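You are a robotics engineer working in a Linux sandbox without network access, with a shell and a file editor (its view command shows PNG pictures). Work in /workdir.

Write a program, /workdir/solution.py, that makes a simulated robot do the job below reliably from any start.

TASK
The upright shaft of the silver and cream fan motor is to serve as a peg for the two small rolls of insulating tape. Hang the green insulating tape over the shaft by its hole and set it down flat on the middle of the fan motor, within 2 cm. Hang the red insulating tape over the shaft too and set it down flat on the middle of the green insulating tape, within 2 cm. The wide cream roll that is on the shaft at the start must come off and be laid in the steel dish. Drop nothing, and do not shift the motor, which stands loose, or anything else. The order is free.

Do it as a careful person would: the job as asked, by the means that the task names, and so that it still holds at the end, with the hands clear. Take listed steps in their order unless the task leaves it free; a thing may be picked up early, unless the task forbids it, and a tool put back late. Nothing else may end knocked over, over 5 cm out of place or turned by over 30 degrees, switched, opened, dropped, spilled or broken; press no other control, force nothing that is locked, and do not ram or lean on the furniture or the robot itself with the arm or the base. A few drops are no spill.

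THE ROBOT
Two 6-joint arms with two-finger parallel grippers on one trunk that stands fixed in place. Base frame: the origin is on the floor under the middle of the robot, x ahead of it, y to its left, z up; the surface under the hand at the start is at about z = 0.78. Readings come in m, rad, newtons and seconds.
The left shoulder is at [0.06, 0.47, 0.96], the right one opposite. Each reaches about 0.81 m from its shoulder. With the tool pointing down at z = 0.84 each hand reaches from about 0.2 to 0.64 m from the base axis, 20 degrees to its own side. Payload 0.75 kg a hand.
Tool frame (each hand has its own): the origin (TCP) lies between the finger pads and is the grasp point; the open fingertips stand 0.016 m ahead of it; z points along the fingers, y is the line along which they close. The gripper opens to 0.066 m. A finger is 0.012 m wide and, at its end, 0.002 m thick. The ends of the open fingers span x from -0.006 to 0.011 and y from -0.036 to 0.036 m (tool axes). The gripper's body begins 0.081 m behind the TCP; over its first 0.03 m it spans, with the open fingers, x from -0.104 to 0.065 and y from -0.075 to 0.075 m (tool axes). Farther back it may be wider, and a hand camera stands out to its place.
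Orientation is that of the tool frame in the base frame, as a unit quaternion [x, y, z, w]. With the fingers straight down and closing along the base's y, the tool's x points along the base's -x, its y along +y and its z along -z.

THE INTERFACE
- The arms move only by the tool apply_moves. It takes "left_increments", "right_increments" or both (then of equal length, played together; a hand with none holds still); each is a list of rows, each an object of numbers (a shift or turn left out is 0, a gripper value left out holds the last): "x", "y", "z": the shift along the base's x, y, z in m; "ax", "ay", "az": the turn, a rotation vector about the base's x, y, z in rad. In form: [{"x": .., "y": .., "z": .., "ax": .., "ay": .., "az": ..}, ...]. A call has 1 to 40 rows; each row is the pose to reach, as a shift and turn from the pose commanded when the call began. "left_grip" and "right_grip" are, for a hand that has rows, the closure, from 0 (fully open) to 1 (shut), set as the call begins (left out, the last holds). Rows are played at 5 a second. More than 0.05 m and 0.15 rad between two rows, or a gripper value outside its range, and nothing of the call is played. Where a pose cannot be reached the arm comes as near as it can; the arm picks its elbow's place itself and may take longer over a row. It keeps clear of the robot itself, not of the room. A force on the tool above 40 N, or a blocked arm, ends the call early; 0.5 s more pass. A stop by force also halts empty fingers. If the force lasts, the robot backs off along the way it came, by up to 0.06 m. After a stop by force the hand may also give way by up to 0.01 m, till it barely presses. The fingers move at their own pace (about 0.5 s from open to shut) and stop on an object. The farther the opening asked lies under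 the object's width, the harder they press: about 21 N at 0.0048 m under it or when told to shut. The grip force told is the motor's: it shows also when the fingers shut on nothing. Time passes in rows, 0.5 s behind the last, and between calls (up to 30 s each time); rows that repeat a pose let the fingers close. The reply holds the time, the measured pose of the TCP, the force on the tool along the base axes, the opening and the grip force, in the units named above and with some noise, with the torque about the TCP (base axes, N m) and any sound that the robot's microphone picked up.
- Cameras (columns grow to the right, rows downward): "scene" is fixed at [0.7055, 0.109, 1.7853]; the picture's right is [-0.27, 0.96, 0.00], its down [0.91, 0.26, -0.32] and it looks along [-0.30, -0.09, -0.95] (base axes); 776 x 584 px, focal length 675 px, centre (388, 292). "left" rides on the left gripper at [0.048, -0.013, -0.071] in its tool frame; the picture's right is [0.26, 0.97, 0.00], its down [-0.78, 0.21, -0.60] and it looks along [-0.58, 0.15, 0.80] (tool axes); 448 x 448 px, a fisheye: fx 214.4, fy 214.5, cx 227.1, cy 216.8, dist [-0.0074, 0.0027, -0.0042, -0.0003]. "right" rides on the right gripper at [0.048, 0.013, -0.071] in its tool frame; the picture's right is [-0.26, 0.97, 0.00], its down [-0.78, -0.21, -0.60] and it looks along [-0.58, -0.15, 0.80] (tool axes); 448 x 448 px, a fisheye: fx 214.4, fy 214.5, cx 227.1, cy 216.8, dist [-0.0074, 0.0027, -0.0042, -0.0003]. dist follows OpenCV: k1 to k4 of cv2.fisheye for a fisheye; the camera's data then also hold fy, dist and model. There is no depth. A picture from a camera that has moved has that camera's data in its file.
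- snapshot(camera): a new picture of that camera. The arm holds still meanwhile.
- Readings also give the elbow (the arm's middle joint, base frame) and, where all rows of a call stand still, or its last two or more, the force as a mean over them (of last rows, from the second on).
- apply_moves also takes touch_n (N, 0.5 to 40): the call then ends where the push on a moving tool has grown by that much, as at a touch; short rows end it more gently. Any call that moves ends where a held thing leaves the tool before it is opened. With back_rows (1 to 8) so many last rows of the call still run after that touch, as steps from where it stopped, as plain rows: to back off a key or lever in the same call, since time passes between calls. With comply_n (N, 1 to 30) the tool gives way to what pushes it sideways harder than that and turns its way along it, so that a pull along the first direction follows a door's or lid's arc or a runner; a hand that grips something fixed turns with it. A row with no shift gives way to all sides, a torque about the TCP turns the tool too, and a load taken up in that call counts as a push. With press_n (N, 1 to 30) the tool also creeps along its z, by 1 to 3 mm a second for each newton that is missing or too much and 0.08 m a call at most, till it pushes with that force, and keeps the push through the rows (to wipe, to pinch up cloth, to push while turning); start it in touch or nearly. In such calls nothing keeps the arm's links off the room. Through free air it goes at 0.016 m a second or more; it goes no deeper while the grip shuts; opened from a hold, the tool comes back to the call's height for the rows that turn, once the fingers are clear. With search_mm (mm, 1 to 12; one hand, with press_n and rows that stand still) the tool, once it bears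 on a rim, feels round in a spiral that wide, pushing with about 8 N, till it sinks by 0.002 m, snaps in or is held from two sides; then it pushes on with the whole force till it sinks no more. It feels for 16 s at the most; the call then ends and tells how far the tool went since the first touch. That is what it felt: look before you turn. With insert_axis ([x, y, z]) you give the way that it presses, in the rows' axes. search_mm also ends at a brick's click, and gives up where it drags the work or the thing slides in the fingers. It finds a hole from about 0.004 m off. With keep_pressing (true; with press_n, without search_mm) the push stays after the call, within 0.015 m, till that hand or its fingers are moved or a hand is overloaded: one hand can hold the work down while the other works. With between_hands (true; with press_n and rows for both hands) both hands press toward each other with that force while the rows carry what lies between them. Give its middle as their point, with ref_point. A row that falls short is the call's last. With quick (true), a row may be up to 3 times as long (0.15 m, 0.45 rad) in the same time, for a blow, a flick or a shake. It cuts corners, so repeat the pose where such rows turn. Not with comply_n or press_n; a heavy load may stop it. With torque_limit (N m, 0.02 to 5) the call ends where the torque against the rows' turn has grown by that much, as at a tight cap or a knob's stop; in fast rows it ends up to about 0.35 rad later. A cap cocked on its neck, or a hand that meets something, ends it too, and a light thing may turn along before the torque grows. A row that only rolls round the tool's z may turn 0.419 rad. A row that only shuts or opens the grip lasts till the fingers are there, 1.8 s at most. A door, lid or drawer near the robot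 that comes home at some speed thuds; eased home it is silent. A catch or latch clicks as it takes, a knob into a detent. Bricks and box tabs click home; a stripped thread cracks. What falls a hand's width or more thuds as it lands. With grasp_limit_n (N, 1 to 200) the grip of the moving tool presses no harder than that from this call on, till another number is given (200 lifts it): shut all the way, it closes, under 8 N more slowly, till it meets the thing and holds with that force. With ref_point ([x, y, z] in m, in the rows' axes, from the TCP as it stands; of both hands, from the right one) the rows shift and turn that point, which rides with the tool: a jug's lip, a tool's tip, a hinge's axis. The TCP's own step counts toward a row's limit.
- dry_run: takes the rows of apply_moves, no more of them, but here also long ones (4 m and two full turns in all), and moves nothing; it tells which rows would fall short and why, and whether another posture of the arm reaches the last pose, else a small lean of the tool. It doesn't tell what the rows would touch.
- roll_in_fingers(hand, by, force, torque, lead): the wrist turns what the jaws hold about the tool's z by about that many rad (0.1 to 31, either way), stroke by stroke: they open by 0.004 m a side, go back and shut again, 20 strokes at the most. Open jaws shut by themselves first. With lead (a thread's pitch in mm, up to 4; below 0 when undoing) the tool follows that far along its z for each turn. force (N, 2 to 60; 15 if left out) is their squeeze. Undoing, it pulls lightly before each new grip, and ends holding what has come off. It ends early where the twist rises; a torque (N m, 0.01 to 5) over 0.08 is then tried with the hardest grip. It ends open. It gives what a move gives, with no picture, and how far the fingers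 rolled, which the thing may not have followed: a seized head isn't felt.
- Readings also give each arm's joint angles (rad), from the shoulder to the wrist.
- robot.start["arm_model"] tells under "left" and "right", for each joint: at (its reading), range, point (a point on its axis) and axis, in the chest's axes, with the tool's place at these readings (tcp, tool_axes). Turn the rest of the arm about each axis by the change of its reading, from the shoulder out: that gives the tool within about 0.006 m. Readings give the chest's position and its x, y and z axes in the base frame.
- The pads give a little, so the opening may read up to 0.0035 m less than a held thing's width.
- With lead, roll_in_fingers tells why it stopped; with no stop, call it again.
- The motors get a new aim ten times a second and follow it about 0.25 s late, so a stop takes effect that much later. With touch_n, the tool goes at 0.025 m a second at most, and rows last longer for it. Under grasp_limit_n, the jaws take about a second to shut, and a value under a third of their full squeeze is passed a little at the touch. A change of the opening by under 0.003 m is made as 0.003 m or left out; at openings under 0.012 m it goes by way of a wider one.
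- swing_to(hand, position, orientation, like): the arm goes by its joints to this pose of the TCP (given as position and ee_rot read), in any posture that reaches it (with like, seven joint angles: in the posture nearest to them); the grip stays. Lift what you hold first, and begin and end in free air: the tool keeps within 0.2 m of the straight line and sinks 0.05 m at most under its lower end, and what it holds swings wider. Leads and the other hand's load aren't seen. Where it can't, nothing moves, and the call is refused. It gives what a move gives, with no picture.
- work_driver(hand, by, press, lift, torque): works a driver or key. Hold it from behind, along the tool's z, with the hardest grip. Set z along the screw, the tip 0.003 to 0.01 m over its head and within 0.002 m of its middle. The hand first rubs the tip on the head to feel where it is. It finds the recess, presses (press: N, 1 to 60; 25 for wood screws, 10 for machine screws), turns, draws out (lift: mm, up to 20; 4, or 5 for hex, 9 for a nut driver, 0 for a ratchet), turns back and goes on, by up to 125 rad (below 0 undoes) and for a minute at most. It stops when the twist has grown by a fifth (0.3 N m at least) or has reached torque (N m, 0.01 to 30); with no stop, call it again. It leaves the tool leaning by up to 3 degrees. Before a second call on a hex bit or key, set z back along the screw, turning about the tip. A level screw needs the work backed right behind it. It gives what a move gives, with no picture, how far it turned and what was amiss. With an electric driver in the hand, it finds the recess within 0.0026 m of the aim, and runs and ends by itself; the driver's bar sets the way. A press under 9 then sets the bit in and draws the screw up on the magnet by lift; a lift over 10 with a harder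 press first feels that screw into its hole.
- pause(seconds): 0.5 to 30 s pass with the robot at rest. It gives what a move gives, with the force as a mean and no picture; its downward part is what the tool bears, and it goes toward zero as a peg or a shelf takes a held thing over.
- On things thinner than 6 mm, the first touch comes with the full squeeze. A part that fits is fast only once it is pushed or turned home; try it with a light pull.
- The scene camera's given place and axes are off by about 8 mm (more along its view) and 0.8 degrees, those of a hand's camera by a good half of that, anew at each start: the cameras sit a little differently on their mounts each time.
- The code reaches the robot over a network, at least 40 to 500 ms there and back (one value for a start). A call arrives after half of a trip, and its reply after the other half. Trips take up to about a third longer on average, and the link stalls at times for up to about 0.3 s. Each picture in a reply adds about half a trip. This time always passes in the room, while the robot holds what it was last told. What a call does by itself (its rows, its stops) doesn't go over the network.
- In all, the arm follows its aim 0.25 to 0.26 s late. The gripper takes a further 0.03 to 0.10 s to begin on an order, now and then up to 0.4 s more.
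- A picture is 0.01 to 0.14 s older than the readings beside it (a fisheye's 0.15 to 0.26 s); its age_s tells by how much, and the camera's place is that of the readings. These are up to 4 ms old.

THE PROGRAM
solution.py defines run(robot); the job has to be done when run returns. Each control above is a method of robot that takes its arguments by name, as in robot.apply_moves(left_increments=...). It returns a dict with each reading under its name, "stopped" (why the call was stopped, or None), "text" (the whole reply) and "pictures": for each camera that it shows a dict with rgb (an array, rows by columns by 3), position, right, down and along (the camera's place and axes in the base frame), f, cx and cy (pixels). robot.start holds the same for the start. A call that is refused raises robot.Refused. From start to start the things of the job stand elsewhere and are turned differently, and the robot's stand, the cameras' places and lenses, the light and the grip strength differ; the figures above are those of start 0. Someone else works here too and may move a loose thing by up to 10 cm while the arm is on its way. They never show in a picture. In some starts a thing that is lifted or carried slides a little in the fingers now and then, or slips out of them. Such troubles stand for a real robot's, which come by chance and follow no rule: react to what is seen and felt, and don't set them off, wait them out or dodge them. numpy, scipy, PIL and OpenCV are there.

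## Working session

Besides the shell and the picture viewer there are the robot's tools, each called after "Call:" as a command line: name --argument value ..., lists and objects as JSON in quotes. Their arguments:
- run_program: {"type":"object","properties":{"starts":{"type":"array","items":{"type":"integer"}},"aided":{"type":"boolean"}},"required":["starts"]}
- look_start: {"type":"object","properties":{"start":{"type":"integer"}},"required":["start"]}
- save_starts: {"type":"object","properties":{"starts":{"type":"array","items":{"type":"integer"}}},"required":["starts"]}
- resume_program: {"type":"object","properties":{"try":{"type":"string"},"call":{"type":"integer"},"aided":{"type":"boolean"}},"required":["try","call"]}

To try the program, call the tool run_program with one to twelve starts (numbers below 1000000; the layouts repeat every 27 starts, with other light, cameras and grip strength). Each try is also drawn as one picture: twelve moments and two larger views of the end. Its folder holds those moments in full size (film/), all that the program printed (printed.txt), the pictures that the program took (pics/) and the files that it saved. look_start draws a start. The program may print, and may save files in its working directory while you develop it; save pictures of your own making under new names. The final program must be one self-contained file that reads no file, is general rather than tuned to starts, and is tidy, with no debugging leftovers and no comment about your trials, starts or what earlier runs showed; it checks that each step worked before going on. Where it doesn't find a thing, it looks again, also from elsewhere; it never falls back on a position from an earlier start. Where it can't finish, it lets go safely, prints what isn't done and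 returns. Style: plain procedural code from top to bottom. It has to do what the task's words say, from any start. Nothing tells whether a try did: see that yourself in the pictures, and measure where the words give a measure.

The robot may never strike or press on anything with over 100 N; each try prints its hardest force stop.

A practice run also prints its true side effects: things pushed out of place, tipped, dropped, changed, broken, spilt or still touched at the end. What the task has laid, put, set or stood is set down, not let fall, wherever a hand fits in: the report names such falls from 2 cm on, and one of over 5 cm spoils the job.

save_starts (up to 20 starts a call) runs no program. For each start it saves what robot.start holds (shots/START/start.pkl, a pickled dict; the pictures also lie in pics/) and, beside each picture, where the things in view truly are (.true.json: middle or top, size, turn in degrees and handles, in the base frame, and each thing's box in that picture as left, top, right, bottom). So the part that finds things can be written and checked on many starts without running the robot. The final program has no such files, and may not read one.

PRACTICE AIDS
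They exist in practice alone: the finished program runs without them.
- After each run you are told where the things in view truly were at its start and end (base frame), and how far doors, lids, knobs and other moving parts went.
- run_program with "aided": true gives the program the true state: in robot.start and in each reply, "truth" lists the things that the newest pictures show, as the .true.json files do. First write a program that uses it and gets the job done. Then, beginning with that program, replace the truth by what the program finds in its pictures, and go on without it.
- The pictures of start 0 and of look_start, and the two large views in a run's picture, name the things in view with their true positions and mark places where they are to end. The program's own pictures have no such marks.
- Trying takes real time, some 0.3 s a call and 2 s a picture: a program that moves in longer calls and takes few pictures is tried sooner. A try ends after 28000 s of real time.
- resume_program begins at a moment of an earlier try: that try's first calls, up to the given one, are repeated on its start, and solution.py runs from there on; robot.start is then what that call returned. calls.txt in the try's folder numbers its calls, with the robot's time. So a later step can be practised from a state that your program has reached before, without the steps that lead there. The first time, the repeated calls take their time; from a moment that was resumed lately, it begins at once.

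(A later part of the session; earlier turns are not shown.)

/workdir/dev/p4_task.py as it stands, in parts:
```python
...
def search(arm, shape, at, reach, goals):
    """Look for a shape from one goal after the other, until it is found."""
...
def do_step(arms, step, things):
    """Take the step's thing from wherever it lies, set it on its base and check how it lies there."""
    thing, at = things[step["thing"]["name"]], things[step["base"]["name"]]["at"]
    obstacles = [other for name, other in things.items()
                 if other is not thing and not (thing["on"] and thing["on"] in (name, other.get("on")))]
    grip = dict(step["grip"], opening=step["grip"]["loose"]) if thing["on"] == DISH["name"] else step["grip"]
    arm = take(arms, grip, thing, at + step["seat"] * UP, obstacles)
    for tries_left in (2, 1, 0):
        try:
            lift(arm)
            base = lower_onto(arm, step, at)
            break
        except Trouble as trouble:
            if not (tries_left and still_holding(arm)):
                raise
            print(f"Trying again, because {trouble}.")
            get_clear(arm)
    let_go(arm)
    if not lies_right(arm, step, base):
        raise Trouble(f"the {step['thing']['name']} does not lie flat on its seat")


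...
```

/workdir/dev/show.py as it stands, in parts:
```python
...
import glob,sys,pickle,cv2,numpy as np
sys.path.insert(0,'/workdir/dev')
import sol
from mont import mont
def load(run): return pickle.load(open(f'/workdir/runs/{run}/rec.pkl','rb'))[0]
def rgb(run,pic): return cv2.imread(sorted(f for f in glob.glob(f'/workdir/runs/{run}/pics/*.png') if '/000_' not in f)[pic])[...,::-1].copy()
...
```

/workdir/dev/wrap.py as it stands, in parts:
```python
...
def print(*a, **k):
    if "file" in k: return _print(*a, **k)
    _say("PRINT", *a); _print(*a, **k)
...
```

```bash
cd /workdir; for s in 0 1 12; do echo == $s; grep -B9 -A8 "PRINT Start" runs/014_start$s/log.txt | grep -v offsets | cut -c1-200; tail -1 runs/014_start$s/log.txt; done
```

```text
== 0
  99  233.6 gap 0.066 -> 0.066
 100  236.0 move r [ 511.8 -119.8  894.5] miss [ 0.2 -0.1  0.3] [-0.1  0.2] n 1 q [0.67, 0.31, 1.89, -0.08, 0.21, -0.05]
 101  236.0   #60 find red tape m0.85 at [ 491.3 -115.6  776.6] tilt [-0.1  0.4] sd [0.4 0.4 0.5 0.6 0.7] d [-20.5   4.2  -3.4] tool [ 51.8  16.9 120.4]
 102  236.0   #61 find green tape none d  tool 
 102  236.0   #62 find fan motor m0.65 at [442.   63.9 852. ] tilt [0.4 0. ] sd [1.  4.1 1.5 0.8 0.8] d [-20.    9.6  -0. ] tool [-47.  189.  109.2]
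 103  240.0 move r [ 492.6 -114.   834.4] miss [ 1.5 -0.4  0.6] [-0.4  0.1] n 1 q [0.69, 0.43, 1.94, -0.13, 0.03, -0.01]
 104  240.0   truth [('insulat', (0.486, -0.066, 0.789), 0)]
 104  240.0   #63 find red tape none d  tool 
 104  240.0 PRINT Starting the step afresh, because the red tape is no longer where it was.
 105  243.9 move r [ 463.7 -139.8 1000. ] miss [-5.1  8.8  5.8] [ 0.8 -1.6] n 1 q [0.69, 0.15, 1.71, 0.02, 0.53, -0.15]
 107  245.8   #64 find red tape m0.82 at [495.4 -64.5 770.1] tilt [-0.3 -0. ] sd [1.4 1.2 6.  1.  1. ] d [ 45.4 -64.5 -49.9] tool 
 107  245.8   #65 find green tape m0.75 at [462.4  54.6 860.7] tilt [0.4 0.1] sd [1.4 0.4 4.7 0.9 1. ] d [12.4 54.6 40.7] tool 
 107  245.8   #66 find cream roll m0.89 at [634.3 304.6 811.7] tilt [-0.1 -0.2] sd [0.4 0.6 2.4 0.8 0.9] d [184.3 304.6  -8.3] tool 
 107  245.8   #67 find fan motor m0.76 at [460.2  53.8 845. ] tilt [-1.2 -0.2] sd [0.8 0.3 3.5 0.3 0.8] d [10.2 53.8 -7. ] tool 
 107  245.8   #68 find steel dish m0.71 at [636.3 302.5 809.5] tilt [0.9 0.4] sd [0.6 0.9 3.  0.8 0.8] d [186.3 302.5  27.5] tool 
 107  245.8 GRIP right {'lean': 40, 'swing': 35, 'beside': 0.0} cpu 0.4
 108  275.5 move r [ 497.5  -62.9 1020. ] miss [-0.8 -1.3 -3.8] [ 0.2 -0. ] n 1 q [0.75, 0.22, 1.57, -0.05, 0.61, -0.09]
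 152  342.7 cpu 173.68405076899998
== 1
  46  126.4 gap 0.066 -> 0.0661
  47  128.6 move r [ 311.1 -156.2  894.5] miss [ 1.3 -0.5 -1.5] [-0.2  0.1] n 1 q [0.46, 0.07, 2.23, 0.96, 0.83, -1.9]
  48  128.6   #33 find green tape m0.89 at [ 318.2 -141.9  790.3] tilt [ 1.8 -3.5] sd [0.2 0.7 0.5 0.5 0.7] d [ 7.1 14.3 10.3] tool [ 21.9  -7.4 127.4]
  49  128.6   #34 find red tape m0.94 at [ 522.7 -119.1  779.3] tilt [-1.2 -0.6] sd [1.5 1.3 0.9 0.6 0.6] d [16.5 -7.2 -0.7] tool [  20.2 -214.2  136.8]
  49  128.6   #35 find fan motor m0.74 at [473.8  40.4 854.9] tilt [ 0.3 -0.7] sd [2.6 8.1 2.4 0.9 0.8] d [21.  -3.4  2.9] tool [-157.5 -190.5  174.6]
  51  134.8 move r [ 319.4 -155.2  834.9] miss [ 1.2  0.4 -0.1] [-0.   0.1] n 2 q [0.48, 0.27, 2.21, 1.18, 0.76, -2.12]
  52  134.8   truth [('insulat', (0.375, -0.201, 0.789), 0)]
  52  134.8   #36 find green tape none d  tool 
  52  134.8 PRINT Starting the step afresh, because the green tape is no longer where it was.
  53  138.2 move r [ 325.1 -193.8 1000. ] miss [-1.9  0.3 -1.1] [0.2 0.2] n 1 q [0.48, -0.07, 1.99, 0.82, 1.11, -1.55]
  54  141.7 move r [ 323.2 -193.5  998.9] miss [-1.4 -1.   2.2] [-0.1 -0. ] n 1 q [0.81, -0.3, 2.21, 0.06, 0.55, 0.0]
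  56  143.5   #37 find red tape m0.82 at [ 510.6 -114.6  766.5] tilt [ 0.  -0.3] sd [2.  1.3 5.9 1.  1. ] d [  60.6 -114.6  -53.5] tool 
  56  143.5   #38 find green tape m0.77 at [ 377.8 -208.1  776.4] tilt [ 0.1 -0.1] sd [1.3 1.9 5.7 1.  1. ] d [ -72.2 -208.1  -43.6] tool 
  56  143.5   #39 find cream roll m0.84 at [590.3 324.  804.5] tilt [ 0. -0.] sd [1.7 1.  3.5 0.7 0.7] d [140.3 324.  -15.5] tool 
  56  143.5   #40 find fan motor m0.91 at [453.9  43.6 848.1] tilt [ 0.5 -0. ] sd [1.  0.2 3.6 0.2 0.6] d [ 3.9 43.6 -3.9] tool 
  56  143.5   #41 find steel dish m0.78 at [587.5 321.5 799.2] tilt [-0.5  0.1] sd [1.9 1.1 3.7 0.7 0.7] d [137.5 321.5  17.2] tool 
  56  143.5 GRIP right {'lean': 40, 'swing': 35, 'beside': 0.0} cpu 0.5
 153  331.7 cpu 192.622530781
== 12
  44  102.6 move r [ 247.7 -226.5 1020. ] miss [ 3.6  1.7 -3. ] [ 0.  -0.2] n 1 q [0.46, 0.22, 1.6, 0.55, 1.88, -2.33]
  45  104.0 gap 0.066 -> 0.0659
  46  106.3 move r [ 247.7 -226.5  894.5] miss [ 1.4  0.1 -1.6] [-0.1 -0. ] n 1 q [0.46, 0.38, 1.8, 0.51, 1.56, -2.53]
  47  106.3   #32 find green tape m0.85 at [ 262.4 -230.8  776.1] tilt [1.1 0.6] sd [0.5 0.3 0.5 0.6 0.6] d [14.8 -4.4 -3.9] tool [ 59.6   1.2 116.3]
  48  106.3   #33 find red tape none d  tool 
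  49  111.2 move r [ 267.9 -227.9  834.6] miss [ 2.2 -0.2  1. ] [-0.6 -0.2] n 1 q [0.45, 0.53, 1.8, 0.51, 1.44, -2.6]
  50  111.2   truth [('insulat', (0.316, -0.285, 0.789), 0)]
  50  111.2   #34 find green tape none d  tool 
  50  111.2 PRINT Starting the step afresh, because the green tape is no longer where it was.
  51  114.7 move r [ 308.7 -240.  1000. ] miss [ 1.5 -1.1 -0.8] [0.1 0. ] n 1 q [0.45, 0.27, 1.59, 0.53, 1.85, -2.37]
  52  121.7 move r [ 310.1 -241.1  999.2] miss [-2.3 -2.3  2.3] [-0.3 -0.5] n 1 q [0.74, -0.48, 2.41, 0.01, 0.46, -0.02]
  54  123.5   #35 find red tape m0.79 at [ 407.6 -159.   779.6] tilt [ 0.  -0.3] sd [0.5 3.9 7.6 1.  1. ] d [ -42.4 -159.   -40.4] tool 
  54  123.5   #36 find green tape m0.83 at [ 299.1 -278.9  790. ] tilt [0.  0.2] sd [0.7 4.7 7.4 0.9 0.9] d [-150.9 -278.9  -30. ] tool 
  54  123.5   #37 find cream roll m0.81 at [593.  339.1 814.7] tilt [0.1 0.1] sd [0.9 0.4 3.2 0.9 0.9] d [143.  339.1  -5.3] tool 
  54  123.5   #38 find fan motor m0.91 at [388.5  55.4 862.6] tilt [0.1 0.3] sd [0.2 1.2 4.1 0.7 0.3] d [-61.5  55.4  10.6] tool 
  54  123.5   #39 find steel dish m0.83 at [590.7 341.3 807.8] tilt [-0.4 -0.9] sd [1.1 0.5 3.1 0.8 0.9] d [140.7 341.3  25.8] tool 
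  54  123.5 GRIP right {'lean': 36, 'swing': 105, 'beside': 0.0} cpu 1.2
 147  288.5 cpu 105.969592331
```

View /workdir/runs/014_start12/film.png

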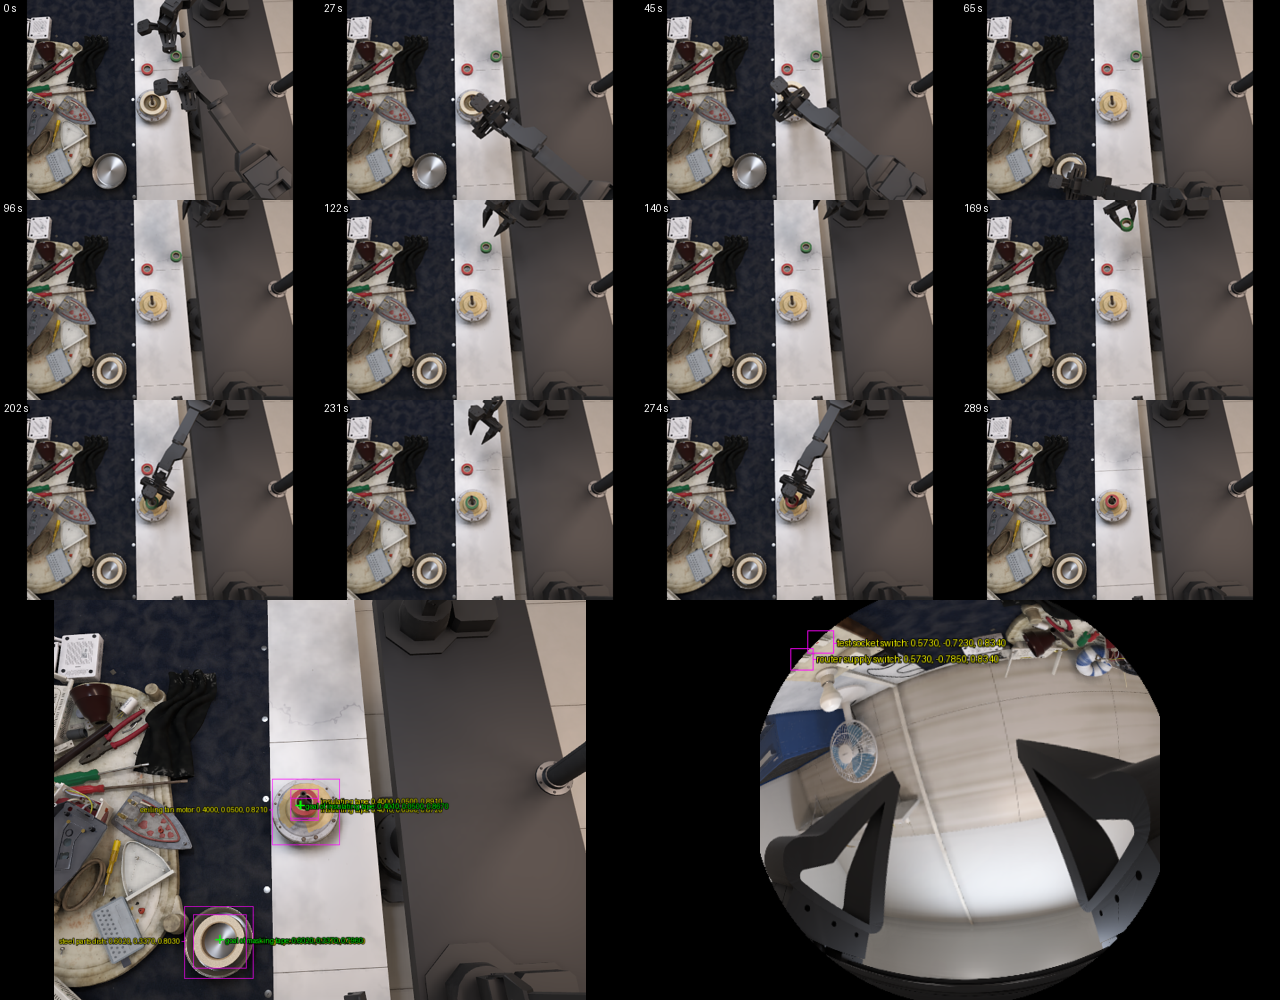

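```bash
cd /workdir; cat > dev/summ.py <<'E'
"""summ.py prefix : compact summary of runs"""
import sys,glob,re,pickle,numpy as np
sys.path.insert(0,'/workdir/dev')
for d in sorted(sum([glob.glob(f'/workdir/runs/{p}_start*') for p in sys.argv[1:]],[]),key=lambda d:(d.split('/')[-1][:3],int(d.split('start')[-1]))):
    try: L=open(d+'/log.txt').read().split('\n'); R=pickle.load(open(d+'/rec.pkl','rb'))[0]
    except Exception as e: print(d,'no log'); continue
    ev=[]
    for l in L:
        if 'GRIP' in l: m=re.search(r"GRIP (\w).*'lean': (\d+), 'swing': (-?\d+)",l); ev.append('%s%s/%s'%m.groups())
        elif 'PRINT' in l and 'Done' not in l: ev.append('[%s %s]'%(l.split()[0],l.split('PRINT')[1].replace('Starting the step afresh, because','A:').replace('Trying again, because','T:').strip()))
        elif 'STOPPED' in l or 'SOUND' in l or 'Traceback' in l or 'mount False' in l: ev.append('<%s>'%l.strip()[:110])
    low={}; slides=[]; last=None
    for r in R:
        f=r['fit']
        if not f: continue
        hand='tool' in r['view']; held=hand and len(r['args'][2])==3 and r['args'][2][2]>=0.2
        if hand and not held and r['args'][2][:1]==(0.04,): continue
        k=('H' if held else 'h' if hand else 's')+r['name'][0]
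        if k not in low or f['match']<low[k][0]: low[k]=(f['match'],r['n'])
        if held:
            dd=np.linalg.norm(f['at']-r['args'][0]); a=np.degrees(np.arccos(min(1,f['axes'][:,2]@r['args'][1][:,2])))
            if dd>0.003 or a>4: slides.append('#%d%s %.0fmm %.0fd'%(r['n'],r['name'][0],dd*1000,a))
    print(d.split('/')[-1],L[-2].split()[0],'calls',' '.join(ev),'| low',' '.join('%s%.2f#%d'%(k,*v) for k,v in sorted(low.items()) if v[0]<0.62),'| slides',', '.join(slides))
E
python dev/summ.py 014
```

```text
014_start0 152 calls l36/0 r40/0 r40/0 [104 A: the red tape is no longer where it was.] r40/35 | low Hg0.61#51 | slides #10c 4mm 2d
014_start1 153 calls l36/0 r40/70 [52 A: the green tape is no longer where it was.] r40/35 r40/0 | low  | slides #11c 5mm 3d
014_start12 147 calls l36/0 r44/135 [50 A: the green tape is no longer where it was.] r36/105 r36/0 | low hs0.58#24 | slides #10c 6mm 4d
```

Call:
run_program --starts '[2,4,6,8,10,13,14,15,20,21,25,26]' --aided true

```text
start 2: the program ran to its end; ended at 372 s after 147 calls; force stops 0; side effects: none; picture: runs/015_start2/film.png
truly, at the start (base frame, m): masking tape middle [0.45, 0.05, 0.864], turned -90.0 degrees; screw dish top [0.595, 0.276, 0.796], turned 79.0 degrees; insulating tape middle [0.312, -0.182, 0.789], turned -92.0 degrees; ceiling fan motor middle [0.45, 0.05, 0.821], turned -90.0 degrees; insulating tape middle [0.498, -0.158, 0.789], turned -103.0 degrees; fan motor shaft middle [0.45, 0.05, 0.911], turned to -0.0 degrees (shut 0.0, open 360.0); steel parts dish middle [0.595, 0.276, 0.803], turned 79.0 degrees
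truly, at the end (base frame, m): masking tape middle [0.595, 0.276, 0.808], turned -72.0 degrees; screw dish top [0.595, 0.276, 0.796], turned 79.0 degrees; insulating tape middle [0.45, 0.052, 0.872], turned -104.0 degrees; ceiling fan motor middle [0.45, 0.05, 0.821], turned -90.0 degrees; insulating tape middle [0.453, 0.052, 0.891], turned -84.0 degrees; test socket switch middle [0.623, -0.723, 0.834], turned to -9.0 degrees (shut -9.0, open 9.0); steel parts dish middle [0.595, 0.276, 0.803], turned 79.0 degrees; router supply switch middle [0.623, -0.785, 0.834], turned to -9.0 degrees (shut -9.0, open 9.0)
truly, parts that move: fan motor shaft turns from 0 (shut) to 360 (open) degrees: -0 at the start, -0 to -0 on the way, 0 at the end; test socket switch turns from -9 (shut) to 9 (open) degrees: -9 at the start, -9 to -9 on the way, -9 at the end; steel terminal screw turns from 0 (shut) to 1080 (open) degrees: 0 at the start, 0 to 0 on the way, 0 at the end; brass terminal screw turns from 0 (shut) to 1080 (open) degrees: 360 at the start, 360 to 360 on the way, 360 at the end; bit case lid turns from 0 (shut) to 165 (open) degrees: -0 at the start, -0 to -0 on the way, -0 at the end; router supply switch turns from -9 (shut) to 9 (open) degrees: -9 at the start, -9 to -9 on the way, -9 at the end
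Starting the step afresh, because the green tape is no longer where it was.
Done: the cream roll lies in the dish, the green tape on the motor and the red tape on the green one.

start 4: the program ran to its end; ended at 312 s after 142 calls; force stops 0; side effects: none; picture: runs/015_start4/film.png
truly, at the start (base frame, m): masking tape middle [0.4, 0.05, 0.864], turned -90.0 degrees; screw dish top [0.554, 0.325, 0.796], turned -140.0 degrees; insulating tape middle [0.365, -0.246, 0.789], turned 31.0 degrees; ceiling fan motor middle [0.4, 0.05, 0.821], turned -90.0 degrees; insulating tape middle [0.453, -0.088, 0.789], turned -163.0 degrees; fan motor shaft middle [0.4, 0.05, 0.911], turned to -0.0 degrees (shut 0.0, open 360.0)
truly, at the end (base frame, m): masking tape middle [0.555, 0.324, 0.808], turned -65.0 degrees; screw dish top [0.554, 0.325, 0.796], turned -139.0 degrees; insulating tape middle [0.401, 0.052, 0.872], turned 14.0 degrees; ceiling fan motor middle [0.4, 0.05, 0.821], turned -90.0 degrees; insulating tape middle [0.399, 0.052, 0.891], turned -169.0 degrees; steel parts dish middle [0.554, 0.325, 0.803], turned -139.0 degrees; test socket switch middle [0.573, -0.723, 0.834], turned to -9.0 degrees (shut -9.0, open 9.0); router supply switch middle [0.573, -0.785, 0.834], turned to -9.0 degrees (shut -9.0, open 9.0)
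truly, parts that move: fan motor shaft turns from 0 (shut) to 360 (open) degrees: -0 at the start, -0 to -0 on the way, -0 at the end; test socket switch turns from -9 (shut) to 9 (open) degrees: -9 at the start, -9 to -9 on the way, -9 at the end; router supply switch turns from -9 (shut) to 9 (open) degrees: -9 at the start, -9 to -9 on the way, -9 at the end; steel terminal screw turns from 0 (shut) to 1080 (open) degrees: 0 at the start, 0 to 0 on the way, 0 at the end; brass terminal screw turns from 0 (shut) to 1080 (open) degrees: 360 at the start, 360 to 360 on the way, 360 at the end; bit case lid turns from 0 (shut) to 165 (open) degrees: -0 at the start, -0 to -0 on the way, -0 at the end; large fibre router front antenna turns from 4 (shut) to 95 (open) degrees: 4.4 at the start, 4.4 to 4.4 on the way, 4.4 at the end; pliers handle turns from 0 (shut) to 32 (open) degrees: 0 at the start, 0 to 0 on the way, 0 at the end
Done: the cream roll lies in the dish, the green tape on the motor and the red tape on the green one.

start 6: the program ran to its end; ended at 374 s after 162 calls; force stops 0; side effects: none; picture: runs/015_start6/film.png
truly, at the start (base frame, m): masking tape middle [0.45, 0.1, 0.864], turned -90.0 degrees; screw dish top [0.602, 0.376, 0.796], turned 39.0 degrees; insulating tape middle [0.328, -0.064, 0.789], turned -95.0 degrees; ceiling fan motor middle [0.45, 0.1, 0.821], turned -90.0 degrees; insulating tape middle [0.495, -0.043, 0.789], turned 71.0 degrees; fan motor shaft middle [0.45, 0.1, 0.911], turned to -0.0 degrees (shut 0.0, open 360.0); steel parts dish middle [0.602, 0.376, 0.803], turned 39.0 degrees
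truly, at the end (base frame, m): masking tape middle [0.603, 0.375, 0.808], turned -67.0 degrees; screw dish top [0.602, 0.376, 0.796], turned 39.0 degrees; insulating tape middle [0.451, 0.101, 0.872], turned -136.0 degrees; ceiling fan motor middle [0.45, 0.1, 0.821], turned -90.0 degrees; insulating tape middle [0.451, 0.102, 0.891], turned 73.0 degrees; test socket switch middle [0.623, -0.673, 0.834], turned to -9.0 degrees (shut -9.0, open 9.0); steel parts dish middle [0.602, 0.376, 0.803], turned 39.0 degrees; router supply switch middle [0.623, -0.735, 0.834], turned to -9.0 degrees (shut -9.0, open 9.0)
truly, parts that move: fan motor shaft turns from 0 (shut) to 360 (open) degrees: -0 at the start, -0 to -0 on the way, 0 at the end; test socket switch turns from -9 (shut) to 9 (open) degrees: -9 at the start, -9 to -9 on the way, -9 at the end; router supply switch turns from -9 (shut) to 9 (open) degrees: -9 at the start, -9 to -9 on the way, -9 at the end; steel terminal screw turns from 0 (shut) to 1080 (open) degrees: 0 at the start, 0 to 0 on the way, 0 at the end; brass terminal screw turns from 0 (shut) to 1080 (open) degrees: 360 at the start, 360 to 360 on the way, 360 at the end; bit case lid turns from 0 (shut) to 165 (open) degrees: -0 at the start, -0 to -0 on the way, -0 at the end; large fibre router front antenna turns from 4 (shut) to 95 (open) degrees: 4.4 at the start, 4.4 to 4.4 on the way, 4.4 at the end
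Starting the step afresh, because the right hand was stopped: stopped in row 4 (right hand): the held thing left the tool; the commanded pose is now the measured one.
Done: the cream roll lies in the dish, the green tape on the motor and the red tape on the green one.

start 8: the program ran to its end; ended at 492 s after 251 calls; force stops 0; side effects: none; picture: runs/015_start8/film.png
truly, at the start (base frame, m): masking tape middle [0.45, 0.05, 0.864], turned -90.0 degrees; screw dish top [0.593, 0.239, 0.796], turned -76.0 degrees; insulating tape middle [0.375, -0.136, 0.789], turned -57.0 degrees; ceiling fan motor middle [0.45, 0.05, 0.821], turned -90.0 degrees; insulating tape middle [0.485, -0.079, 0.789], turned 86.0 degrees; fan motor shaft middle [0.45, 0.05, 0.911], turned to -0.0 degrees (shut 0.0, open 360.0); steel parts dish middle [0.593, 0.239, 0.803], turned -76.0 degrees
truly, at the end (base frame, m): masking tape middle [0.599, 0.238, 0.808], turned -91.0 degrees; screw dish top [0.6, 0.239, 0.796], turned -74.0 degrees; insulating tape middle [0.451, 0.051, 0.872], turned -53.0 degrees; ceiling fan motor middle [0.45, 0.05, 0.821], turned -90.0 degrees; insulating tape middle [0.451, 0.051, 0.891], turned 102.0 degrees; test socket switch middle [0.623, -0.723, 0.834], turned to -9.0 degrees (shut -9.0, open 9.0)
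truly, parts that move: fan motor shaft turns from 0 (shut) to 360 (open) degrees: -0 at the start, -0 to -0 on the way, -0 at the end; test socket switch turns from -9 (shut) to 9 (open) degrees: -9 at the start, -9 to -9 on the way, -9 at the end; steel terminal screw turns from 0 (shut) to 1080 (open) degrees: 0 at the start, 0 to 0 on the way, 0 at the end; brass terminal screw turns from 0 (shut) to 1080 (open) degrees: 360 at the start, 360 to 360 on the way, 360 at the end; bit case lid turns from 0 (shut) to 165 (open) degrees: -0 at the start, -0 to -0 on the way, -0 at the end
Starting the step afresh, because the left hand was stopped: stopped in row 8 (left hand): the held thing left the tool; the commanded pose is now the measured one.
Trying again, because the steel dish is no longer where it was.
Trying again, because the cream roll does not come down on the steel dish.
Trying again, because the green tape has turned too far in the fingers.
Trying again, because the green tape has turned too far in the fingers.
Starting the step afresh, because the green tape has turned too far in the fingers.
Done: the cream roll lies in the dish, the green tape on the motor and the red tape on the green one.

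start 10: the program ran to its end; ended at 369 s after 148 calls; force stops 0; side effects: none; picture: runs/015_start10/film.png
truly, at the start (base frame, m): masking tape middle [0.45, 0.0, 0.864], turned -90.0 degrees; screw dish top [0.605, 0.223, 0.796], turned 50.0 degrees; insulating tape middle [0.384, -0.31, 0.789], turned 87.0 degrees; ceiling fan motor middle [0.45, 0.0, 0.821], turned -90.0 degrees; insulating tape middle [0.486, -0.134, 0.789], turned -7.0 degrees; fan motor shaft middle [0.45, 0.0, 0.911], turned to -0.0 degrees (shut 0.0, open 360.0); steel parts dish middle [0.605, 0.223, 0.803], turned 50.0 degrees
truly, at the end (base frame, m): masking tape middle [0.604, 0.221, 0.808], turned -72.0 degrees; screw dish top [0.605, 0.223, 0.796], turned 50.0 degrees; insulating tape middle [0.451, 0.003, 0.872], turned 35.0 degrees; ceiling fan motor middle [0.45, 0.0, 0.821], turned -90.0 degrees; insulating tape middle [0.452, 0.0, 0.891], turned -23.0 degrees
truly, parts that move: fan motor shaft turns from 0 (shut) to 360 (open) degrees: -0 at the start, -0 to -0 on the way, -0 at the end; steel terminal screw turns from 0 (shut) to 1080 (open) degrees: 0 at the start, 0 to 0 on the way, 0 at the end; brass terminal screw turns from 0 (shut) to 1080 (open) degrees: 360 at the start, 360 to 360 on the way, 360 at the end; bit case lid turns from 0 (shut) to 165 (open) degrees: -0 at the start, -0 to -0 on the way, -0 at the end; large fibre router front antenna turns from 4 (shut) to 95 (open) degrees: 4.4 at the start, 4.4 to 4.4 on the way, 4.4 at the end; pliers handle turns from 0 (shut) to 32 (open) degrees: 0 at the start, 0 to 0 on the way, 0 at the end
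Starting the step afresh, because the green tape is no longer where it was.
Done: the cream roll lies in the dish, the green tape on the motor and the red tape on the green one.

start 13: the program ran to its end; ended at 324 s after 144 calls; force stops 0; side effects: none; picture: runs/015_start13/film.png
truly, at the start (base frame, m): masking tape middle [0.45, 0.1, 0.864], turned -90.0 degrees; screw dish top [0.611, 0.284, 0.796], turned 128.0 degrees; insulating tape middle [0.326, -0.185, 0.789], turned -139.0 degrees; ceiling fan motor middle [0.45, 0.1, 0.821], turned -90.0 degrees; insulating tape middle [0.503, -0.067, 0.789], turned 161.0 degrees; fan motor shaft middle [0.45, 0.1, 0.911], turned to -0.0 degrees (shut 0.0, open 360.0); steel parts dish middle [0.611, 0.284, 0.803], turned 128.0 degrees
truly, at the end (base frame, m): masking tape middle [0.61, 0.282, 0.808], turned -73.0 degrees; screw dish top [0.611, 0.284, 0.796], turned 128.0 degrees; insulating tape middle [0.451, 0.1, 0.872], turned -179.0 degrees; ceiling fan motor middle [0.45, 0.1, 0.821], turned -90.0 degrees; insulating tape middle [0.451, 0.102, 0.891], turned 175.0 degrees; test socket switch middle [0.623, -0.673, 0.834], turned to -9.0 degrees (shut -9.0, open 9.0); router supply switch middle [0.623, -0.735, 0.834], turned to -9.0 degrees (shut -9.0, open 9.0); steel parts dish middle [0.611, 0.284, 0.803], turned 128.0 degrees
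truly, parts that move: fan motor shaft turns from 0 (shut) to 360 (open) degrees: -0 at the start, -0 to -0 on the way, -0 at the end; test socket switch turns from -9 (shut) to 9 (open) degrees: -9 at the start, -9 to -9 on the way, -9 at the end; router supply switch turns from -9 (shut) to 9 (open) degrees: -9 at the start, -9 to -9 on the way, -9 at the end; steel terminal screw turns from 0 (shut) to 1080 (open) degrees: 0 at the start, 0 to 0 on the way, 0 at the end; brass terminal screw turns from 0 (shut) to 1080 (open) degrees: 360 at the start, 360 to 360 on the way, 360 at the end; bit case lid turns from 0 (shut) to 165 (open) degrees: -0 at the start, -0 to -0 on the way, -0 at the end; pliers handle turns from 0 (shut) to 32 (open) degrees: 0 at the start, 0 to 0 on the way, 0 at the end
Done: the cream roll lies in the dish, the green tape on the motor and the red tape on the green one.

start 14: the program ran to its end; ended at 340 s after 158 calls; force stops 0; side effects: none; picture: runs/015_start14/film.png
truly, at the start (base frame, m): masking tape middle [0.4, 0.0, 0.864], turned -90.0 degrees; screw dish top [0.565, 0.276, 0.796], turned 93.0 degrees; insulating tape middle [0.328, -0.287, 0.789], turned -176.0 degrees; ceiling fan motor middle [0.4, 0.0, 0.821], turned -90.0 degrees; insulating tape middle [0.445, -0.18, 0.789], turned 30.0 degrees; fan motor shaft middle [0.4, 0.0, 0.911], turned to -0.0 degrees (shut 0.0, open 360.0); steel parts dish middle [0.565, 0.276, 0.803], turned 93.0 degrees
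truly, at the end (base frame, m): masking tape middle [0.564, 0.275, 0.808], turned -66.0 degrees; screw dish top [0.566, 0.276, 0.796], turned 93.0 degrees; insulating tape middle [0.403, 0.001, 0.872], turned 131.0 degrees; ceiling fan motor middle [0.4, 0.0, 0.821], turned -90.0 degrees; insulating tape middle [0.402, 0.001, 0.891], turned 40.0 degrees; steel parts dish middle [0.566, 0.276, 0.803], turned 93.0 degrees; test socket switch middle [0.573, -0.773, 0.834], turned to -9.0 degrees (shut -9.0, open 9.0)
truly, parts that move: fan motor shaft turns from 0 (shut) to 360 (open) degrees: -0 at the start, -0 to -0 on the way, -0 at the end; test socket switch turns from -9 (shut) to 9 (open) degrees: -9 at the start, -9 to -9 on the way, -9 at the end; steel terminal screw turns from 0 (shut) to 1080 (open) degrees: 0 at the start, 0 to 0 on the way, 0 at the end; brass terminal screw turns from 0 (shut) to 1080 (open) degrees: 360 at the start, 360 to 360 on the way, 360 at the end; bit case lid turns from 0 (shut) to 165 (open) degrees: -0 at the start, -0 to -0 on the way, -0 at the end; large fibre router front antenna turns from 4 (shut) to 95 (open) degrees: 4.4 at the start, 4.4 to 4.4 on the way, 4.4 at the end; pliers handle turns from 0 (shut) to 32 (open) degrees: 0 at the start, 0 to 0 on the way, 0 at the end
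Trying again, because the cream roll does not come down on the steel dish.
Done: the cream roll lies in the dish, the green tape on the motor and the red tape on the green one.

start 15: the program ran to its end; ended at 284 s after 136 calls; force stops 0; side effects: none; picture: runs/015_start15/film.png
truly, at the start (base frame, m): masking tape middle [0.5, 0.05, 0.864], turned -90.0 degrees; screw dish top [0.636, 0.229, 0.796], turned 89.0 degrees; insulating tape middle [0.382, -0.186, 0.789], turned 65.0 degrees; ceiling fan motor middle [0.5, 0.05, 0.821], turned -90.0 degrees; insulating tape middle [0.556, -0.123, 0.789], turned 83.0 degrees; fan motor shaft middle [0.5, 0.05, 0.911], turned to -0.0 degrees (shut 0.0, open 360.0); steel parts dish middle [0.636, 0.229, 0.803], turned 89.0 degrees
truly, at the end (base frame, m): masking tape middle [0.633, 0.227, 0.808], turned -78.0 degrees; screw dish top [0.636, 0.229, 0.796], turned 89.0 degrees; insulating tape middle [0.5, 0.05, 0.872], turned 46.0 degrees; ceiling fan motor middle [0.5, 0.05, 0.821], turned -90.0 degrees; insulating tape middle [0.502, 0.051, 0.891], turned 97.0 degrees; test socket switch middle [0.673, -0.723, 0.834], turned to -9.0 degrees (shut -9.0, open 9.0)
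truly, parts that move: fan motor shaft turns from 0 (shut) to 360 (open) degrees: -0 at the start, -0 to -0 on the way, 0 at the end; test socket switch turns from -9 (shut) to 9 (open) degrees: -9 at the start, -9 to -9 on the way, -9 at the end; steel terminal screw turns from 0 (shut) to 1080 (open) degrees: 0 at the start, 0 to 0 on the way, 0 at the end; brass terminal screw turns from 0 (shut) to 1080 (open) degrees: 360 at the start, 360 to 360 on the way, 360 at the end; bit case lid turns from 0 (shut) to 165 (open) degrees: -0 at the start, -0 to -0 on the way, -0 at the end; iron thermostat dial turns from 0 (shut) to 240 (open) degrees: 0 at the start, 0 to 0 on the way, 0 at the end
Done: the cream roll lies in the dish, the green tape on the motor and the red tape on the green one.

start 20: the program ran to its end; ended at 293 s after 160 calls; force stops 0; side effects: none; picture: runs/015_start20/film.png
truly, at the start (base frame, m): masking tape middle [0.5, 0.1, 0.864], turned -90.0 degrees; screw dish top [0.64, 0.37, 0.796], turned -173.0 degrees; insulating tape middle [0.445, -0.117, 0.789], turned -81.0 degrees; ceiling fan motor middle [0.5, 0.1, 0.821], turned -90.0 degrees; insulating tape middle [0.535, -0.061, 0.789], turned 10.0 degrees; fan motor shaft middle [0.5, 0.1, 0.911], turned to -0.0 degrees (shut 0.0, open 360.0)
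truly, at the end (base frame, m): masking tape middle [0.64, 0.37, 0.808], turned -69.0 degrees; screw dish top [0.64, 0.372, 0.796], turned -174.0 degrees; insulating tape middle [0.501, 0.1, 0.872], turned -71.0 degrees; ceiling fan motor middle [0.5, 0.1, 0.821], turned -90.0 degrees; insulating tape middle [0.5, 0.102, 0.891], turned 36.0 degrees; steel parts dish middle [0.64, 0.372, 0.803], turned -174.0 degrees; test socket switch middle [0.673, -0.673, 0.834], turned to -9.0 degrees (shut -9.0, open 9.0); router supply switch middle [0.673, -0.735, 0.834], turned to -9.0 degrees (shut -9.0, open 9.0)
truly, parts that move: fan motor shaft turns from 0 (shut) to 360 (open) degrees: -0 at the start, -0 to -0 on the way, -0 at the end; test socket switch turns from -9 (shut) to 9 (open) degrees: -9 at the start, -9 to -9 on the way, -9 at the end; steel terminal screw turns from 0 (shut) to 1080 (open) degrees: 0 at the start, 0 to 0 on the way, 0 at the end; brass terminal screw turns from 0 (shut) to 1080 (open) degrees: 360 at the start, 360 to 360 on the way, 360 at the end; bit case lid turns from 0 (shut) to 165 (open) degrees: -0 at the start, -0 to -0 on the way, -0 at the end; large fibre router front antenna turns from 4 (shut) to 95 (open) degrees: 4.4 at the start, 4.4 to 4.4 on the way, 4.4 at the end; router supply switch turns from -9 (shut) to 9 (open) degrees: -9 at the start, -9 to -9 on the way, -9 at the end
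Done: the cream roll lies in the dish, the green tape on the motor and the red tape on the green one.

start 21: the program ran to its end; ended at 538 s after 215 calls; force stops 0; side effects: none; picture: runs/015_start21/film.png
truly, at the start (base frame, m): masking tape middle [0.45, 0.1, 0.864], turned -90.0 degrees; screw dish top [0.588, 0.4, 0.796], turned 97.0 degrees; insulating tape middle [0.383, -0.186, 0.789], turned 85.0 degrees; ceiling fan motor middle [0.45, 0.1, 0.821], turned -90.0 degrees; insulating tape middle [0.488, -0.051, 0.789], turned -178.0 degrees; fan motor shaft middle [0.45, 0.1, 0.911], turned to -0.0 degrees (shut 0.0, open 360.0); steel parts dish middle [0.588, 0.4, 0.803], turned 97.0 degrees
truly, at the end (base frame, m): masking tape middle [0.589, 0.399, 0.808], turned -65.0 degrees; screw dish top [0.588, 0.4, 0.796], turned 97.0 degrees; insulating tape middle [0.317, -0.159, 0.789], turned 93.0 degrees; ceiling fan motor middle [0.45, 0.1, 0.821], turned -90.0 degrees; insulating tape middle [0.488, -0.051, 0.789], turned -178.0 degrees; steel parts dish middle [0.588, 0.4, 0.803], turned 97.0 degrees; test socket switch middle [0.623, -0.673, 0.834], turned to -9.0 degrees (shut -9.0, open 9.0); router supply switch middle [0.623, -0.735, 0.834], turned to -9.0 degrees (shut -9.0, open 9.0); fan motor shaft middle [0.45, 0.1, 0.911], turned to 0.0 degrees (shut 0.0, open 360.0)
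truly, parts that move: fan motor shaft turns from 0 (shut) to 360 (open) degrees: -0 at the start, -0 to -0 on the way, 0 at the end; test socket switch turns from -9 (shut) to 9 (open) degrees: -9 at the start, -9 to -9 on the way, -9 at the end; router supply switch turns from -9 (shut) to 9 (open) degrees: -9 at the start, -9 to -9 on the way, -9 at the end; steel terminal screw turns from 0 (shut) to 1080 (open) degrees: 0 at the start, 0 to 0 on the way, 0 at the end; brass terminal screw turns from 0 (shut) to 1080 (open) degrees: 360 at the start, 360 to 360 on the way, 360 at the end; bit case lid turns from 0 (shut) to 165 (open) degrees: -0 at the start, -0 to -0 on the way, -0 at the end; large fibre router front antenna turns from 4 (shut) to 95 (open) degrees: 4.4 at the start, 4.4 to 4.4 on the way, 4.4 at the end
Starting the step afresh, because the green tape is no longer where it was.
Starting the step afresh, because the green tape is no longer where it was.
Starting the step afresh, because the green tape is not seen in the fingers.
Starting the step afresh, because the green tape is no longer where it was.
Starting the step afresh, because the green tape is no longer where it was.
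Starting the step afresh, because the green tape is no longer where it was.
Starting the step afresh, because the green tape is no longer where it was.
Starting the step afresh, because the green tape is no longer where it was.
Not done: the green tape does not lie on the motor, over the shaft.
Not done: the red tape does not lie on the green one, over the shaft.

start 25: the program ran to its end; ended at 441 s after 183 calls; force stops 0; side effects: none; picture: runs/015_start25/film.png
truly, at the start (base frame, m): masking tape middle [0.5, 0.1, 0.864], turned -90.0 degrees; screw dish top [0.668, 0.324, 0.796], turned -22.0 degrees; insulating tape middle [0.441, -0.127, 0.789], turned -39.0 degrees; ceiling fan motor middle [0.5, 0.1, 0.821], turned -90.0 degrees; insulating tape middle [0.542, -0.047, 0.789], turned -80.0 degrees; fan motor shaft middle [0.5, 0.1, 0.911], turned to -0.0 degrees (shut 0.0, open 360.0)
truly, at the end (base frame, m): masking tape middle [0.667, 0.323, 0.808], turned -72.0 degrees; screw dish top [0.668, 0.325, 0.796], turned -23.0 degrees; insulating tape middle [0.442, -0.127, 0.789], turned -39.0 degrees; ceiling fan motor middle [0.5, 0.1, 0.821], turned -90.0 degrees; insulating tape middle [0.542, -0.047, 0.789], turned -80.0 degrees; test socket switch middle [0.673, -0.673, 0.834], turned to -9.0 degrees (shut -9.0, open 9.0); steel parts dish middle [0.668, 0.325, 0.803], turned -23.0 degrees; router supply switch middle [0.673, -0.735, 0.834], turned to -9.0 degrees (shut -9.0, open 9.0)
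truly, parts that move: fan motor shaft turns from 0 (shut) to 360 (open) degrees: -0 at the start, -0 to -0 on the way, 0 at the end; test socket switch turns from -9 (shut) to 9 (open) degrees: -9 at the start, -9 to -9 on the way, -9 at the end; router supply switch turns from -9 (shut) to 9 (open) degrees: -9 at the start, -9 to -9 on the way, -9 at the end; steel terminal screw turns from 0 (shut) to 1080 (open) degrees: 0 at the start, 0 to 0 on the way, 0 at the end; brass terminal screw turns from 0 (shut) to 1080 (open) degrees: 360 at the start, 360 to 360 on the way, 360 at the end; bit case lid turns from 0 (shut) to 165 (open) degrees: -0 at the start, -0 to -0 on the way, -0 at the end
Starting the step afresh, because the green tape is not seen in the fingers.
Starting the step afresh, because the green tape is no longer where it was.
Starting the step afresh, because the green tape is no longer where it was.
Starting the step afresh, because the green tape is no longer where it was.
Starting the step afresh, because the green tape is no longer where it was.
Starting the step afresh, because the green tape is no longer where it was.
Starting the step afresh, because the green tape is no longer where it was.
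Starting the step afresh, because the green tape is no longer where it was.
Not done: the green tape does not lie on the motor, over the shaft.
Not done: the red tape does not lie on the green one, over the shaft.

start 26: the program ran to its end; ended at 295 s after 132 calls; force stops 0; side effects: none; picture: runs/015_start26/film.png
truly, at the start (base frame, m): masking tape middle [0.5, 0.05, 0.864], turned -90.0 degrees; screw dish top [0.655, 0.327, 0.796], turned 18.0 degrees; insulating tape middle [0.388, -0.161, 0.789], turned 157.0 degrees; ceiling fan motor middle [0.5, 0.05, 0.821], turned -90.0 degrees; insulating tape middle [0.551, -0.099, 0.789], turned 102.0 degrees; fan motor shaft middle [0.5, 0.05, 0.911], turned to -0.0 degrees (shut 0.0, open 360.0)
truly, at the end (base frame, m): masking tape middle [0.655, 0.327, 0.808], turned -67.0 degrees; screw dish top [0.655, 0.327, 0.796], turned 18.0 degrees; insulating tape middle [0.501, 0.051, 0.872], turned 162.0 degrees; ceiling fan motor middle [0.5, 0.05, 0.821], turned -90.0 degrees; insulating tape middle [0.5, 0.05, 0.891], turned 114.0 degrees; steel parts dish middle [0.655, 0.327, 0.803], turned 18.0 degrees; test socket switch middle [0.673, -0.723, 0.834], turned to -9.0 degrees (shut -9.0, open 9.0)
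truly, parts that move: fan motor shaft turns from 0 (shut) to 360 (open) degrees: -0 at the start, -0 to -0 on the way, 0 at the end; test socket switch turns from -9 (shut) to 9 (open) degrees: -9 at the start, -9 to -9 on the way, -9 at the end; steel terminal screw turns from 0 (shut) to 1080 (open) degrees: 0 at the start, 0 to 0 on the way, 0 at the end; brass terminal screw turns from 0 (shut) to 1080 (open) degrees: 360 at the start, 360 to 360 on the way, 360 at the end; bit case lid turns from 0 (shut) to 165 (open) degrees: -0 at the start, -0 to -0 on the way, -0 at the end; large fibre router front antenna turns from 4 (shut) to 95 (open) degrees: 4.4 at the start, 4.4 to 4.4 on the way, 4.4 at the end; pliers handle turns from 0 (shut) to 32 (open) degrees: 0 at the start, 0 to 0 on the way, 0 at the end
Done: the cream roll lies in the dish, the green tape on the motor and the red tape on the green one.
```

```bash
cd /workdir; python dev/summ.py 015 | cut -c1-700; grep -E "green tape|PRINT" runs/015_start25/log.txt | cut -c1-170 | sed -n 2,16p;  grep -E "green tape|PRINT" runs/015_start21/log.txt | cut -c1-170 | sed -n 2,22p
```

```text
015_start2 147 calls l36/0 r40/70 [55 A: the green tape is no longer where it was.] r40/35 r40/50 r40/0 | low ss0.59#31 | slides #10c 5mm 3d
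015_start4 142 calls l36/0 r36/50 r36/0 | low  | slides #10c 5mm 4d
015_start6 162 calls l36/0 r44/50 r48/0 <110  261.5 STOPPED stopped in row 4 (right hand): the held thing left the tool; the commanded pose is now the > [110 A: the right hand was stopped: stopped in row 4 (right hand): the held thing left the tool; the commanded pose is now the measured one.] r48/0 | low Hc0.51#11 hf0.61#52 | slides #11c 9mm 3d, #82r 8mm 5d
015_start8 251 calls l36/0 <26   64.0 STOPPED stopped in row 8 (left hand): the held thing left the tool; the commanded pose is now the me> [26 A: the left hand was stopped: stopped in row 8 (left hand): the held thing left the tool; the commanded pose is now the measured one.] l36/0 [73 T: the steel dish is no longer where it was.] [99 T: the cream roll does not come down on the steel dish.] r36/0 [148 T: the green tape has turned too far in the fingers.] [150 T: the green tape has turned too far in the fingers.] [151 A: the green tape has turned too far in the fingers.] r36/0 r44/0 | low hf0.53#137 hs0.59#34 | slides #12c 5mm 4d, #28c 8mm 4d, #48c 4mm 2d, #64c 3mm 0d, #91g 18mm 12d, #132r 
015_start10 148 calls l36/0 r32/35 [51 A: the green tape is no longer where it was.] r36/90 r36/35 | low  | slides #10c 4mm 3d
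015_start13 144 calls l36/0 r48/70 r48/0 | low hs0.60#23 | slides #11c 4mm 2d
015_start14 158 calls l36/0 [39 T: the cream roll does not come down on the steel dish.] r36/90 r36/0 | low hs0.58#26 | slides #10c 6mm 3d
015_start15 136 calls l36/0 r52/35 r52/0 | low hf0.52#51 hs0.55#23 ss0.60#60 | slides #11c 3mm 2d
015_start20 160 calls l36/0 r52/0 r52/0 | low Hg0.60#39 hf0.54#51 hs0.52#25 sc0.62#30 sf0.61#89 | slides #11c 4mm 3d
015_start21 215 calls l36/0 r52/35 [68 A: the green tape is no longer where it was.] r52/35 [87 A: the green tape is no longer where it was.] r52/35 [110 A: the green tape is not seen in the fingers.] r52/35 [137 A: the green tape is no longer where it was.] r52/35 [153 A: the green tape is no longer where it was.] r52/70 [172 A: the green tape is no longer where it was.] r52/70 [192 A: the green tape is no longer where it was.] r52/70 [212 A: the green tape is no longer where it was.] [215 Not done: the green tape does not lie on the motor, over the shaft.] [215 Not done: the red tape does not lie on the green one, over the shaft.] | low hg0.50#94 | slides #10c 6mm 4d
015_start25 183 calls l36/0 r52/0 [65 A: the green tape is not seen in the fingers.] r52/0 [88 A: the green tape is no longer where it was.] r52/0 [102 A: the green tape is no longer where it was.] r52/0 [120 A: the green tape is no longer where it was.] r52/0 [134 A: the green tape is no longer where it was.] r52/0 [150 A: the green tape is no longer where it was.] r52/0 [165 A: the green tape is no longer where it was.] r52/0 [181 A: the green tape is no longer where it was.] [183 Not done: the green tape does not lie on the motor, over the shaft.] [183 Not done: the red tape does not lie on the green one, over the shaft.] | low hg0.50#106 | slides #9c 5mm 3d
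015_start26 132 calls l36/0 r40/0 r48/0 | low hr0.52#60 sc0.61#86 | slides #10c 4mm 2d
  52   84.8   #27 find green tape m0.74 at [ 447.4 -148.4  775.4] tilt [0.1 0. ] sd [1.4 0.7 7.2 1.  1.1] d [  -2.6 -148.4  -44.6] tool 
  56  107.3   #31 find green tape m0.87 at [ 442.3 -128.4  780.8] tilt [-0.6 -0.3] sd [0.5 0.5 0.5 0.5 0.5] d [-5.8 20.4  0.8] tool [ 56.   18.9 123.1]
  59  113.5   #33 find green tape m0.82 at [ 440.8 -130.6  781.4] tilt [-0.2  0.1] sd [0.4 0.3 0.2 0.3 0.2] d [ 0.9 -0.3  1.5] tool [18.7 -2.  72.4]
  61  115.7   #34 find green tape m0.51 at [ 440.9 -130.6  780.9] tilt [-0.3 -0.1] sd [0.6 0.5 0.1 0.3 0.3] d [-0.6 -0.6  0.9] tool [-5.1 -0.9 43.8]
  63  118.0   #35 find green tape m0.51 at [ 439.4 -131.   779.9] tilt [0.2 0.1] sd [0.5 0.3 0.1 0.2 0.2] d [-0.8 -0.4 -0.1] tool [15.7  0.3 15.5]
  65  120.2   #36 find green tape none d  tool 
  65  120.2   #37 find green tape none d  tool 
  65  120.2 PRINT Starting the step afresh, because the green tape is not seen in the fingers.
  78  147.6   #39 find green tape m0.77 at [ 447.4 -148.4  772.1] tilt [0.1 0.1] sd [1.4 0.7 7.2 1.  1.1] d [  -2.6 -148.4  -47.9] tool 
  82  169.2   #43 find green tape m0.86 at [ 441.6 -129.5  778.7] tilt [ 0.1 -0.1] sd [0.5 0.5 0.5 0.5 0.5] d [-7.1 19.6 -1.3] tool [ 60.2  17.1 123.3]
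  85  175.1   #45 find green tape m0.84 at [ 442.3 -129.6  780.5] tilt [-0.   0.1] sd [0.4 0.3 0.2 0.3 0.2] d [ 0.5 -0.2  0.6] tool [22.4 -2.  72.4]
  88  178.2   #46 find green tape none d  tool 
  88  178.2 PRINT Starting the step afresh, because the green tape is no longer where it was.
  91  183.6   #48 find green tape m0.76 at [ 447.4 -148.4  772.5] tilt [0.1 0.1] sd [1.4 0.7 7.2 1.  1.1] d [  -2.6 -148.4  -47.5] tool 
  95  209.0   #52 find green tape m0.87 at [ 442.3 -128.5  779.5] tilt [ 0.1 -0.1] sd [0.5 0.5 0.5 0.5 0.4] d [-6.4 20.5 -0.5] tool [ 56.   17.  125.1]
  52   95.8   #28 find green tape m0.80 at [ 400.1 -174.3  779.1] tilt [-0.3 -0.3] sd [1.1 2.7 7.2 1.  1. ] d [ -49.9 -174.3  -40.9] tool 
  57  122.8   #32 find green tape m0.86 at [ 391.  -180.2  783. ] tilt [-0.6 -2.3] sd [0.4 0.6 0.4 0.5 0.6] d [-9.2 -6.2  3. ] tool [ 64.1   6.2 108.8]
  60  128.8   #34 find green tape m0.85 at [ 389.6 -190.4  781. ] tilt [-0.1 -0.3] sd [0.3 0.5 0.2 0.2 0.3] d [-0.1  0.3  1. ] tool [21.7  2.5 71.3]
  65  135.1   #35 find green tape m0.53 at [ 389.5 -191.6  781.2] tilt [-0.1 -0.2] sd [0.6 0.7 0.1 0.3 0.3] d [-0.3 -0.   1.2] tool [-5.3 -1.5 45.7]
  68  139.0   #36 find green tape none d  tool 
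  68  139.0 PRINT Starting the step afresh, because the green tape is no longer where it was.
  72  148.7   #38 find green tape m0.80 at [ 400.  -174.4  779. ] tilt [-0.3 -0.3] sd [1.1 2.7 7.2 1.  1. ] d [ -50.  -174.4  -41. ] tool 
  77  173.0   #42 find green tape m0.87 at [ 391.8 -192.1  779.4] tilt [-0.6 -0.5] sd [0.3 0.5 0.4 0.5 0.5] d [ -8.3 -18.1  -0.6] tool [ 76.9  -0.1 103.2]
  80  179.1   #44 find green tape m0.81 at [ 389.5 -195.5  778.7] tilt [0.8 0.3] sd [0.4 0.5 0.2 0.3 0.3] d [-2.   0.3 -1.2] tool [23.5  3.3 72.8]
  87  187.5   #45 find green tape none d  tool 
  87  187.5 PRINT Starting the step afresh, because the green tape is no longer where it was.
  91  196.6   #47 find green tape m0.79 at [ 400.1 -174.3  779.1] tilt [-0.3 -0.3] sd [1.1 2.7 7.2 1.  1. ] d [ -49.9 -174.3  -40.9] tool 
  96  220.0   #51 find green tape m0.86 at [ 392.6 -192.6  780.8] tilt [-0.6 -0.3] sd [0.3 0.5 0.4 0.5 0.5] d [ -7.6 -18.6   0.8] tool [ 76.9   1.5 101.9]
  99  226.0   #53 find green tape m0.84 at [ 389.4 -195.1  778.9] tilt [0.7 0.3] sd [0.3 0.5 0.2 0.3 0.3] d [-2.1  0.4 -1. ] tool [22.4  2.  72.9]
 106  234.7   #54 find green tape m0.51 at [ 390.7 -191.3  781.5] tilt [ 0.1 -0.1] sd [0.6 0.7 0.1 0.3 0.3] d [-0.3  0.5  1.4] tool [-5.1 -0.7 45.9]
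 108  237.2   #55 find green tape m0.53 at [ 392.3 -192.4  781.4] tilt [0.1 0.3] sd [0.6 0.6 0.1 0.2 0.2] d [-0.9 -1.1  1.3] tool [15.6 -1.3 15.5]
 110  240.2   #56 find green tape none d  tool 
 110  240.2   #57 find green tape none d  tool 
 110  240.2 PRINT Starting the step afresh, because the green tape is not seen in the fingers.
 123  274.0   #59 find green tape m0.78 at [ 399.6 -172.6  779.7] tilt [-0.3 -0.4] sd [1.1 2.7 7.3 1.  1. ] d [ -50.4 -172.6  -40.3] tool 
 128  302.1   #63 find green tape m0.86 at [ 395.  -188.7  779.4] tilt [-0.5 -0.5] sd [0.3 0.5 0.4 0.5 0.5] d [ -4.7 -16.2  -0.6] tool [ 76.3  -4.3 104.8]
```

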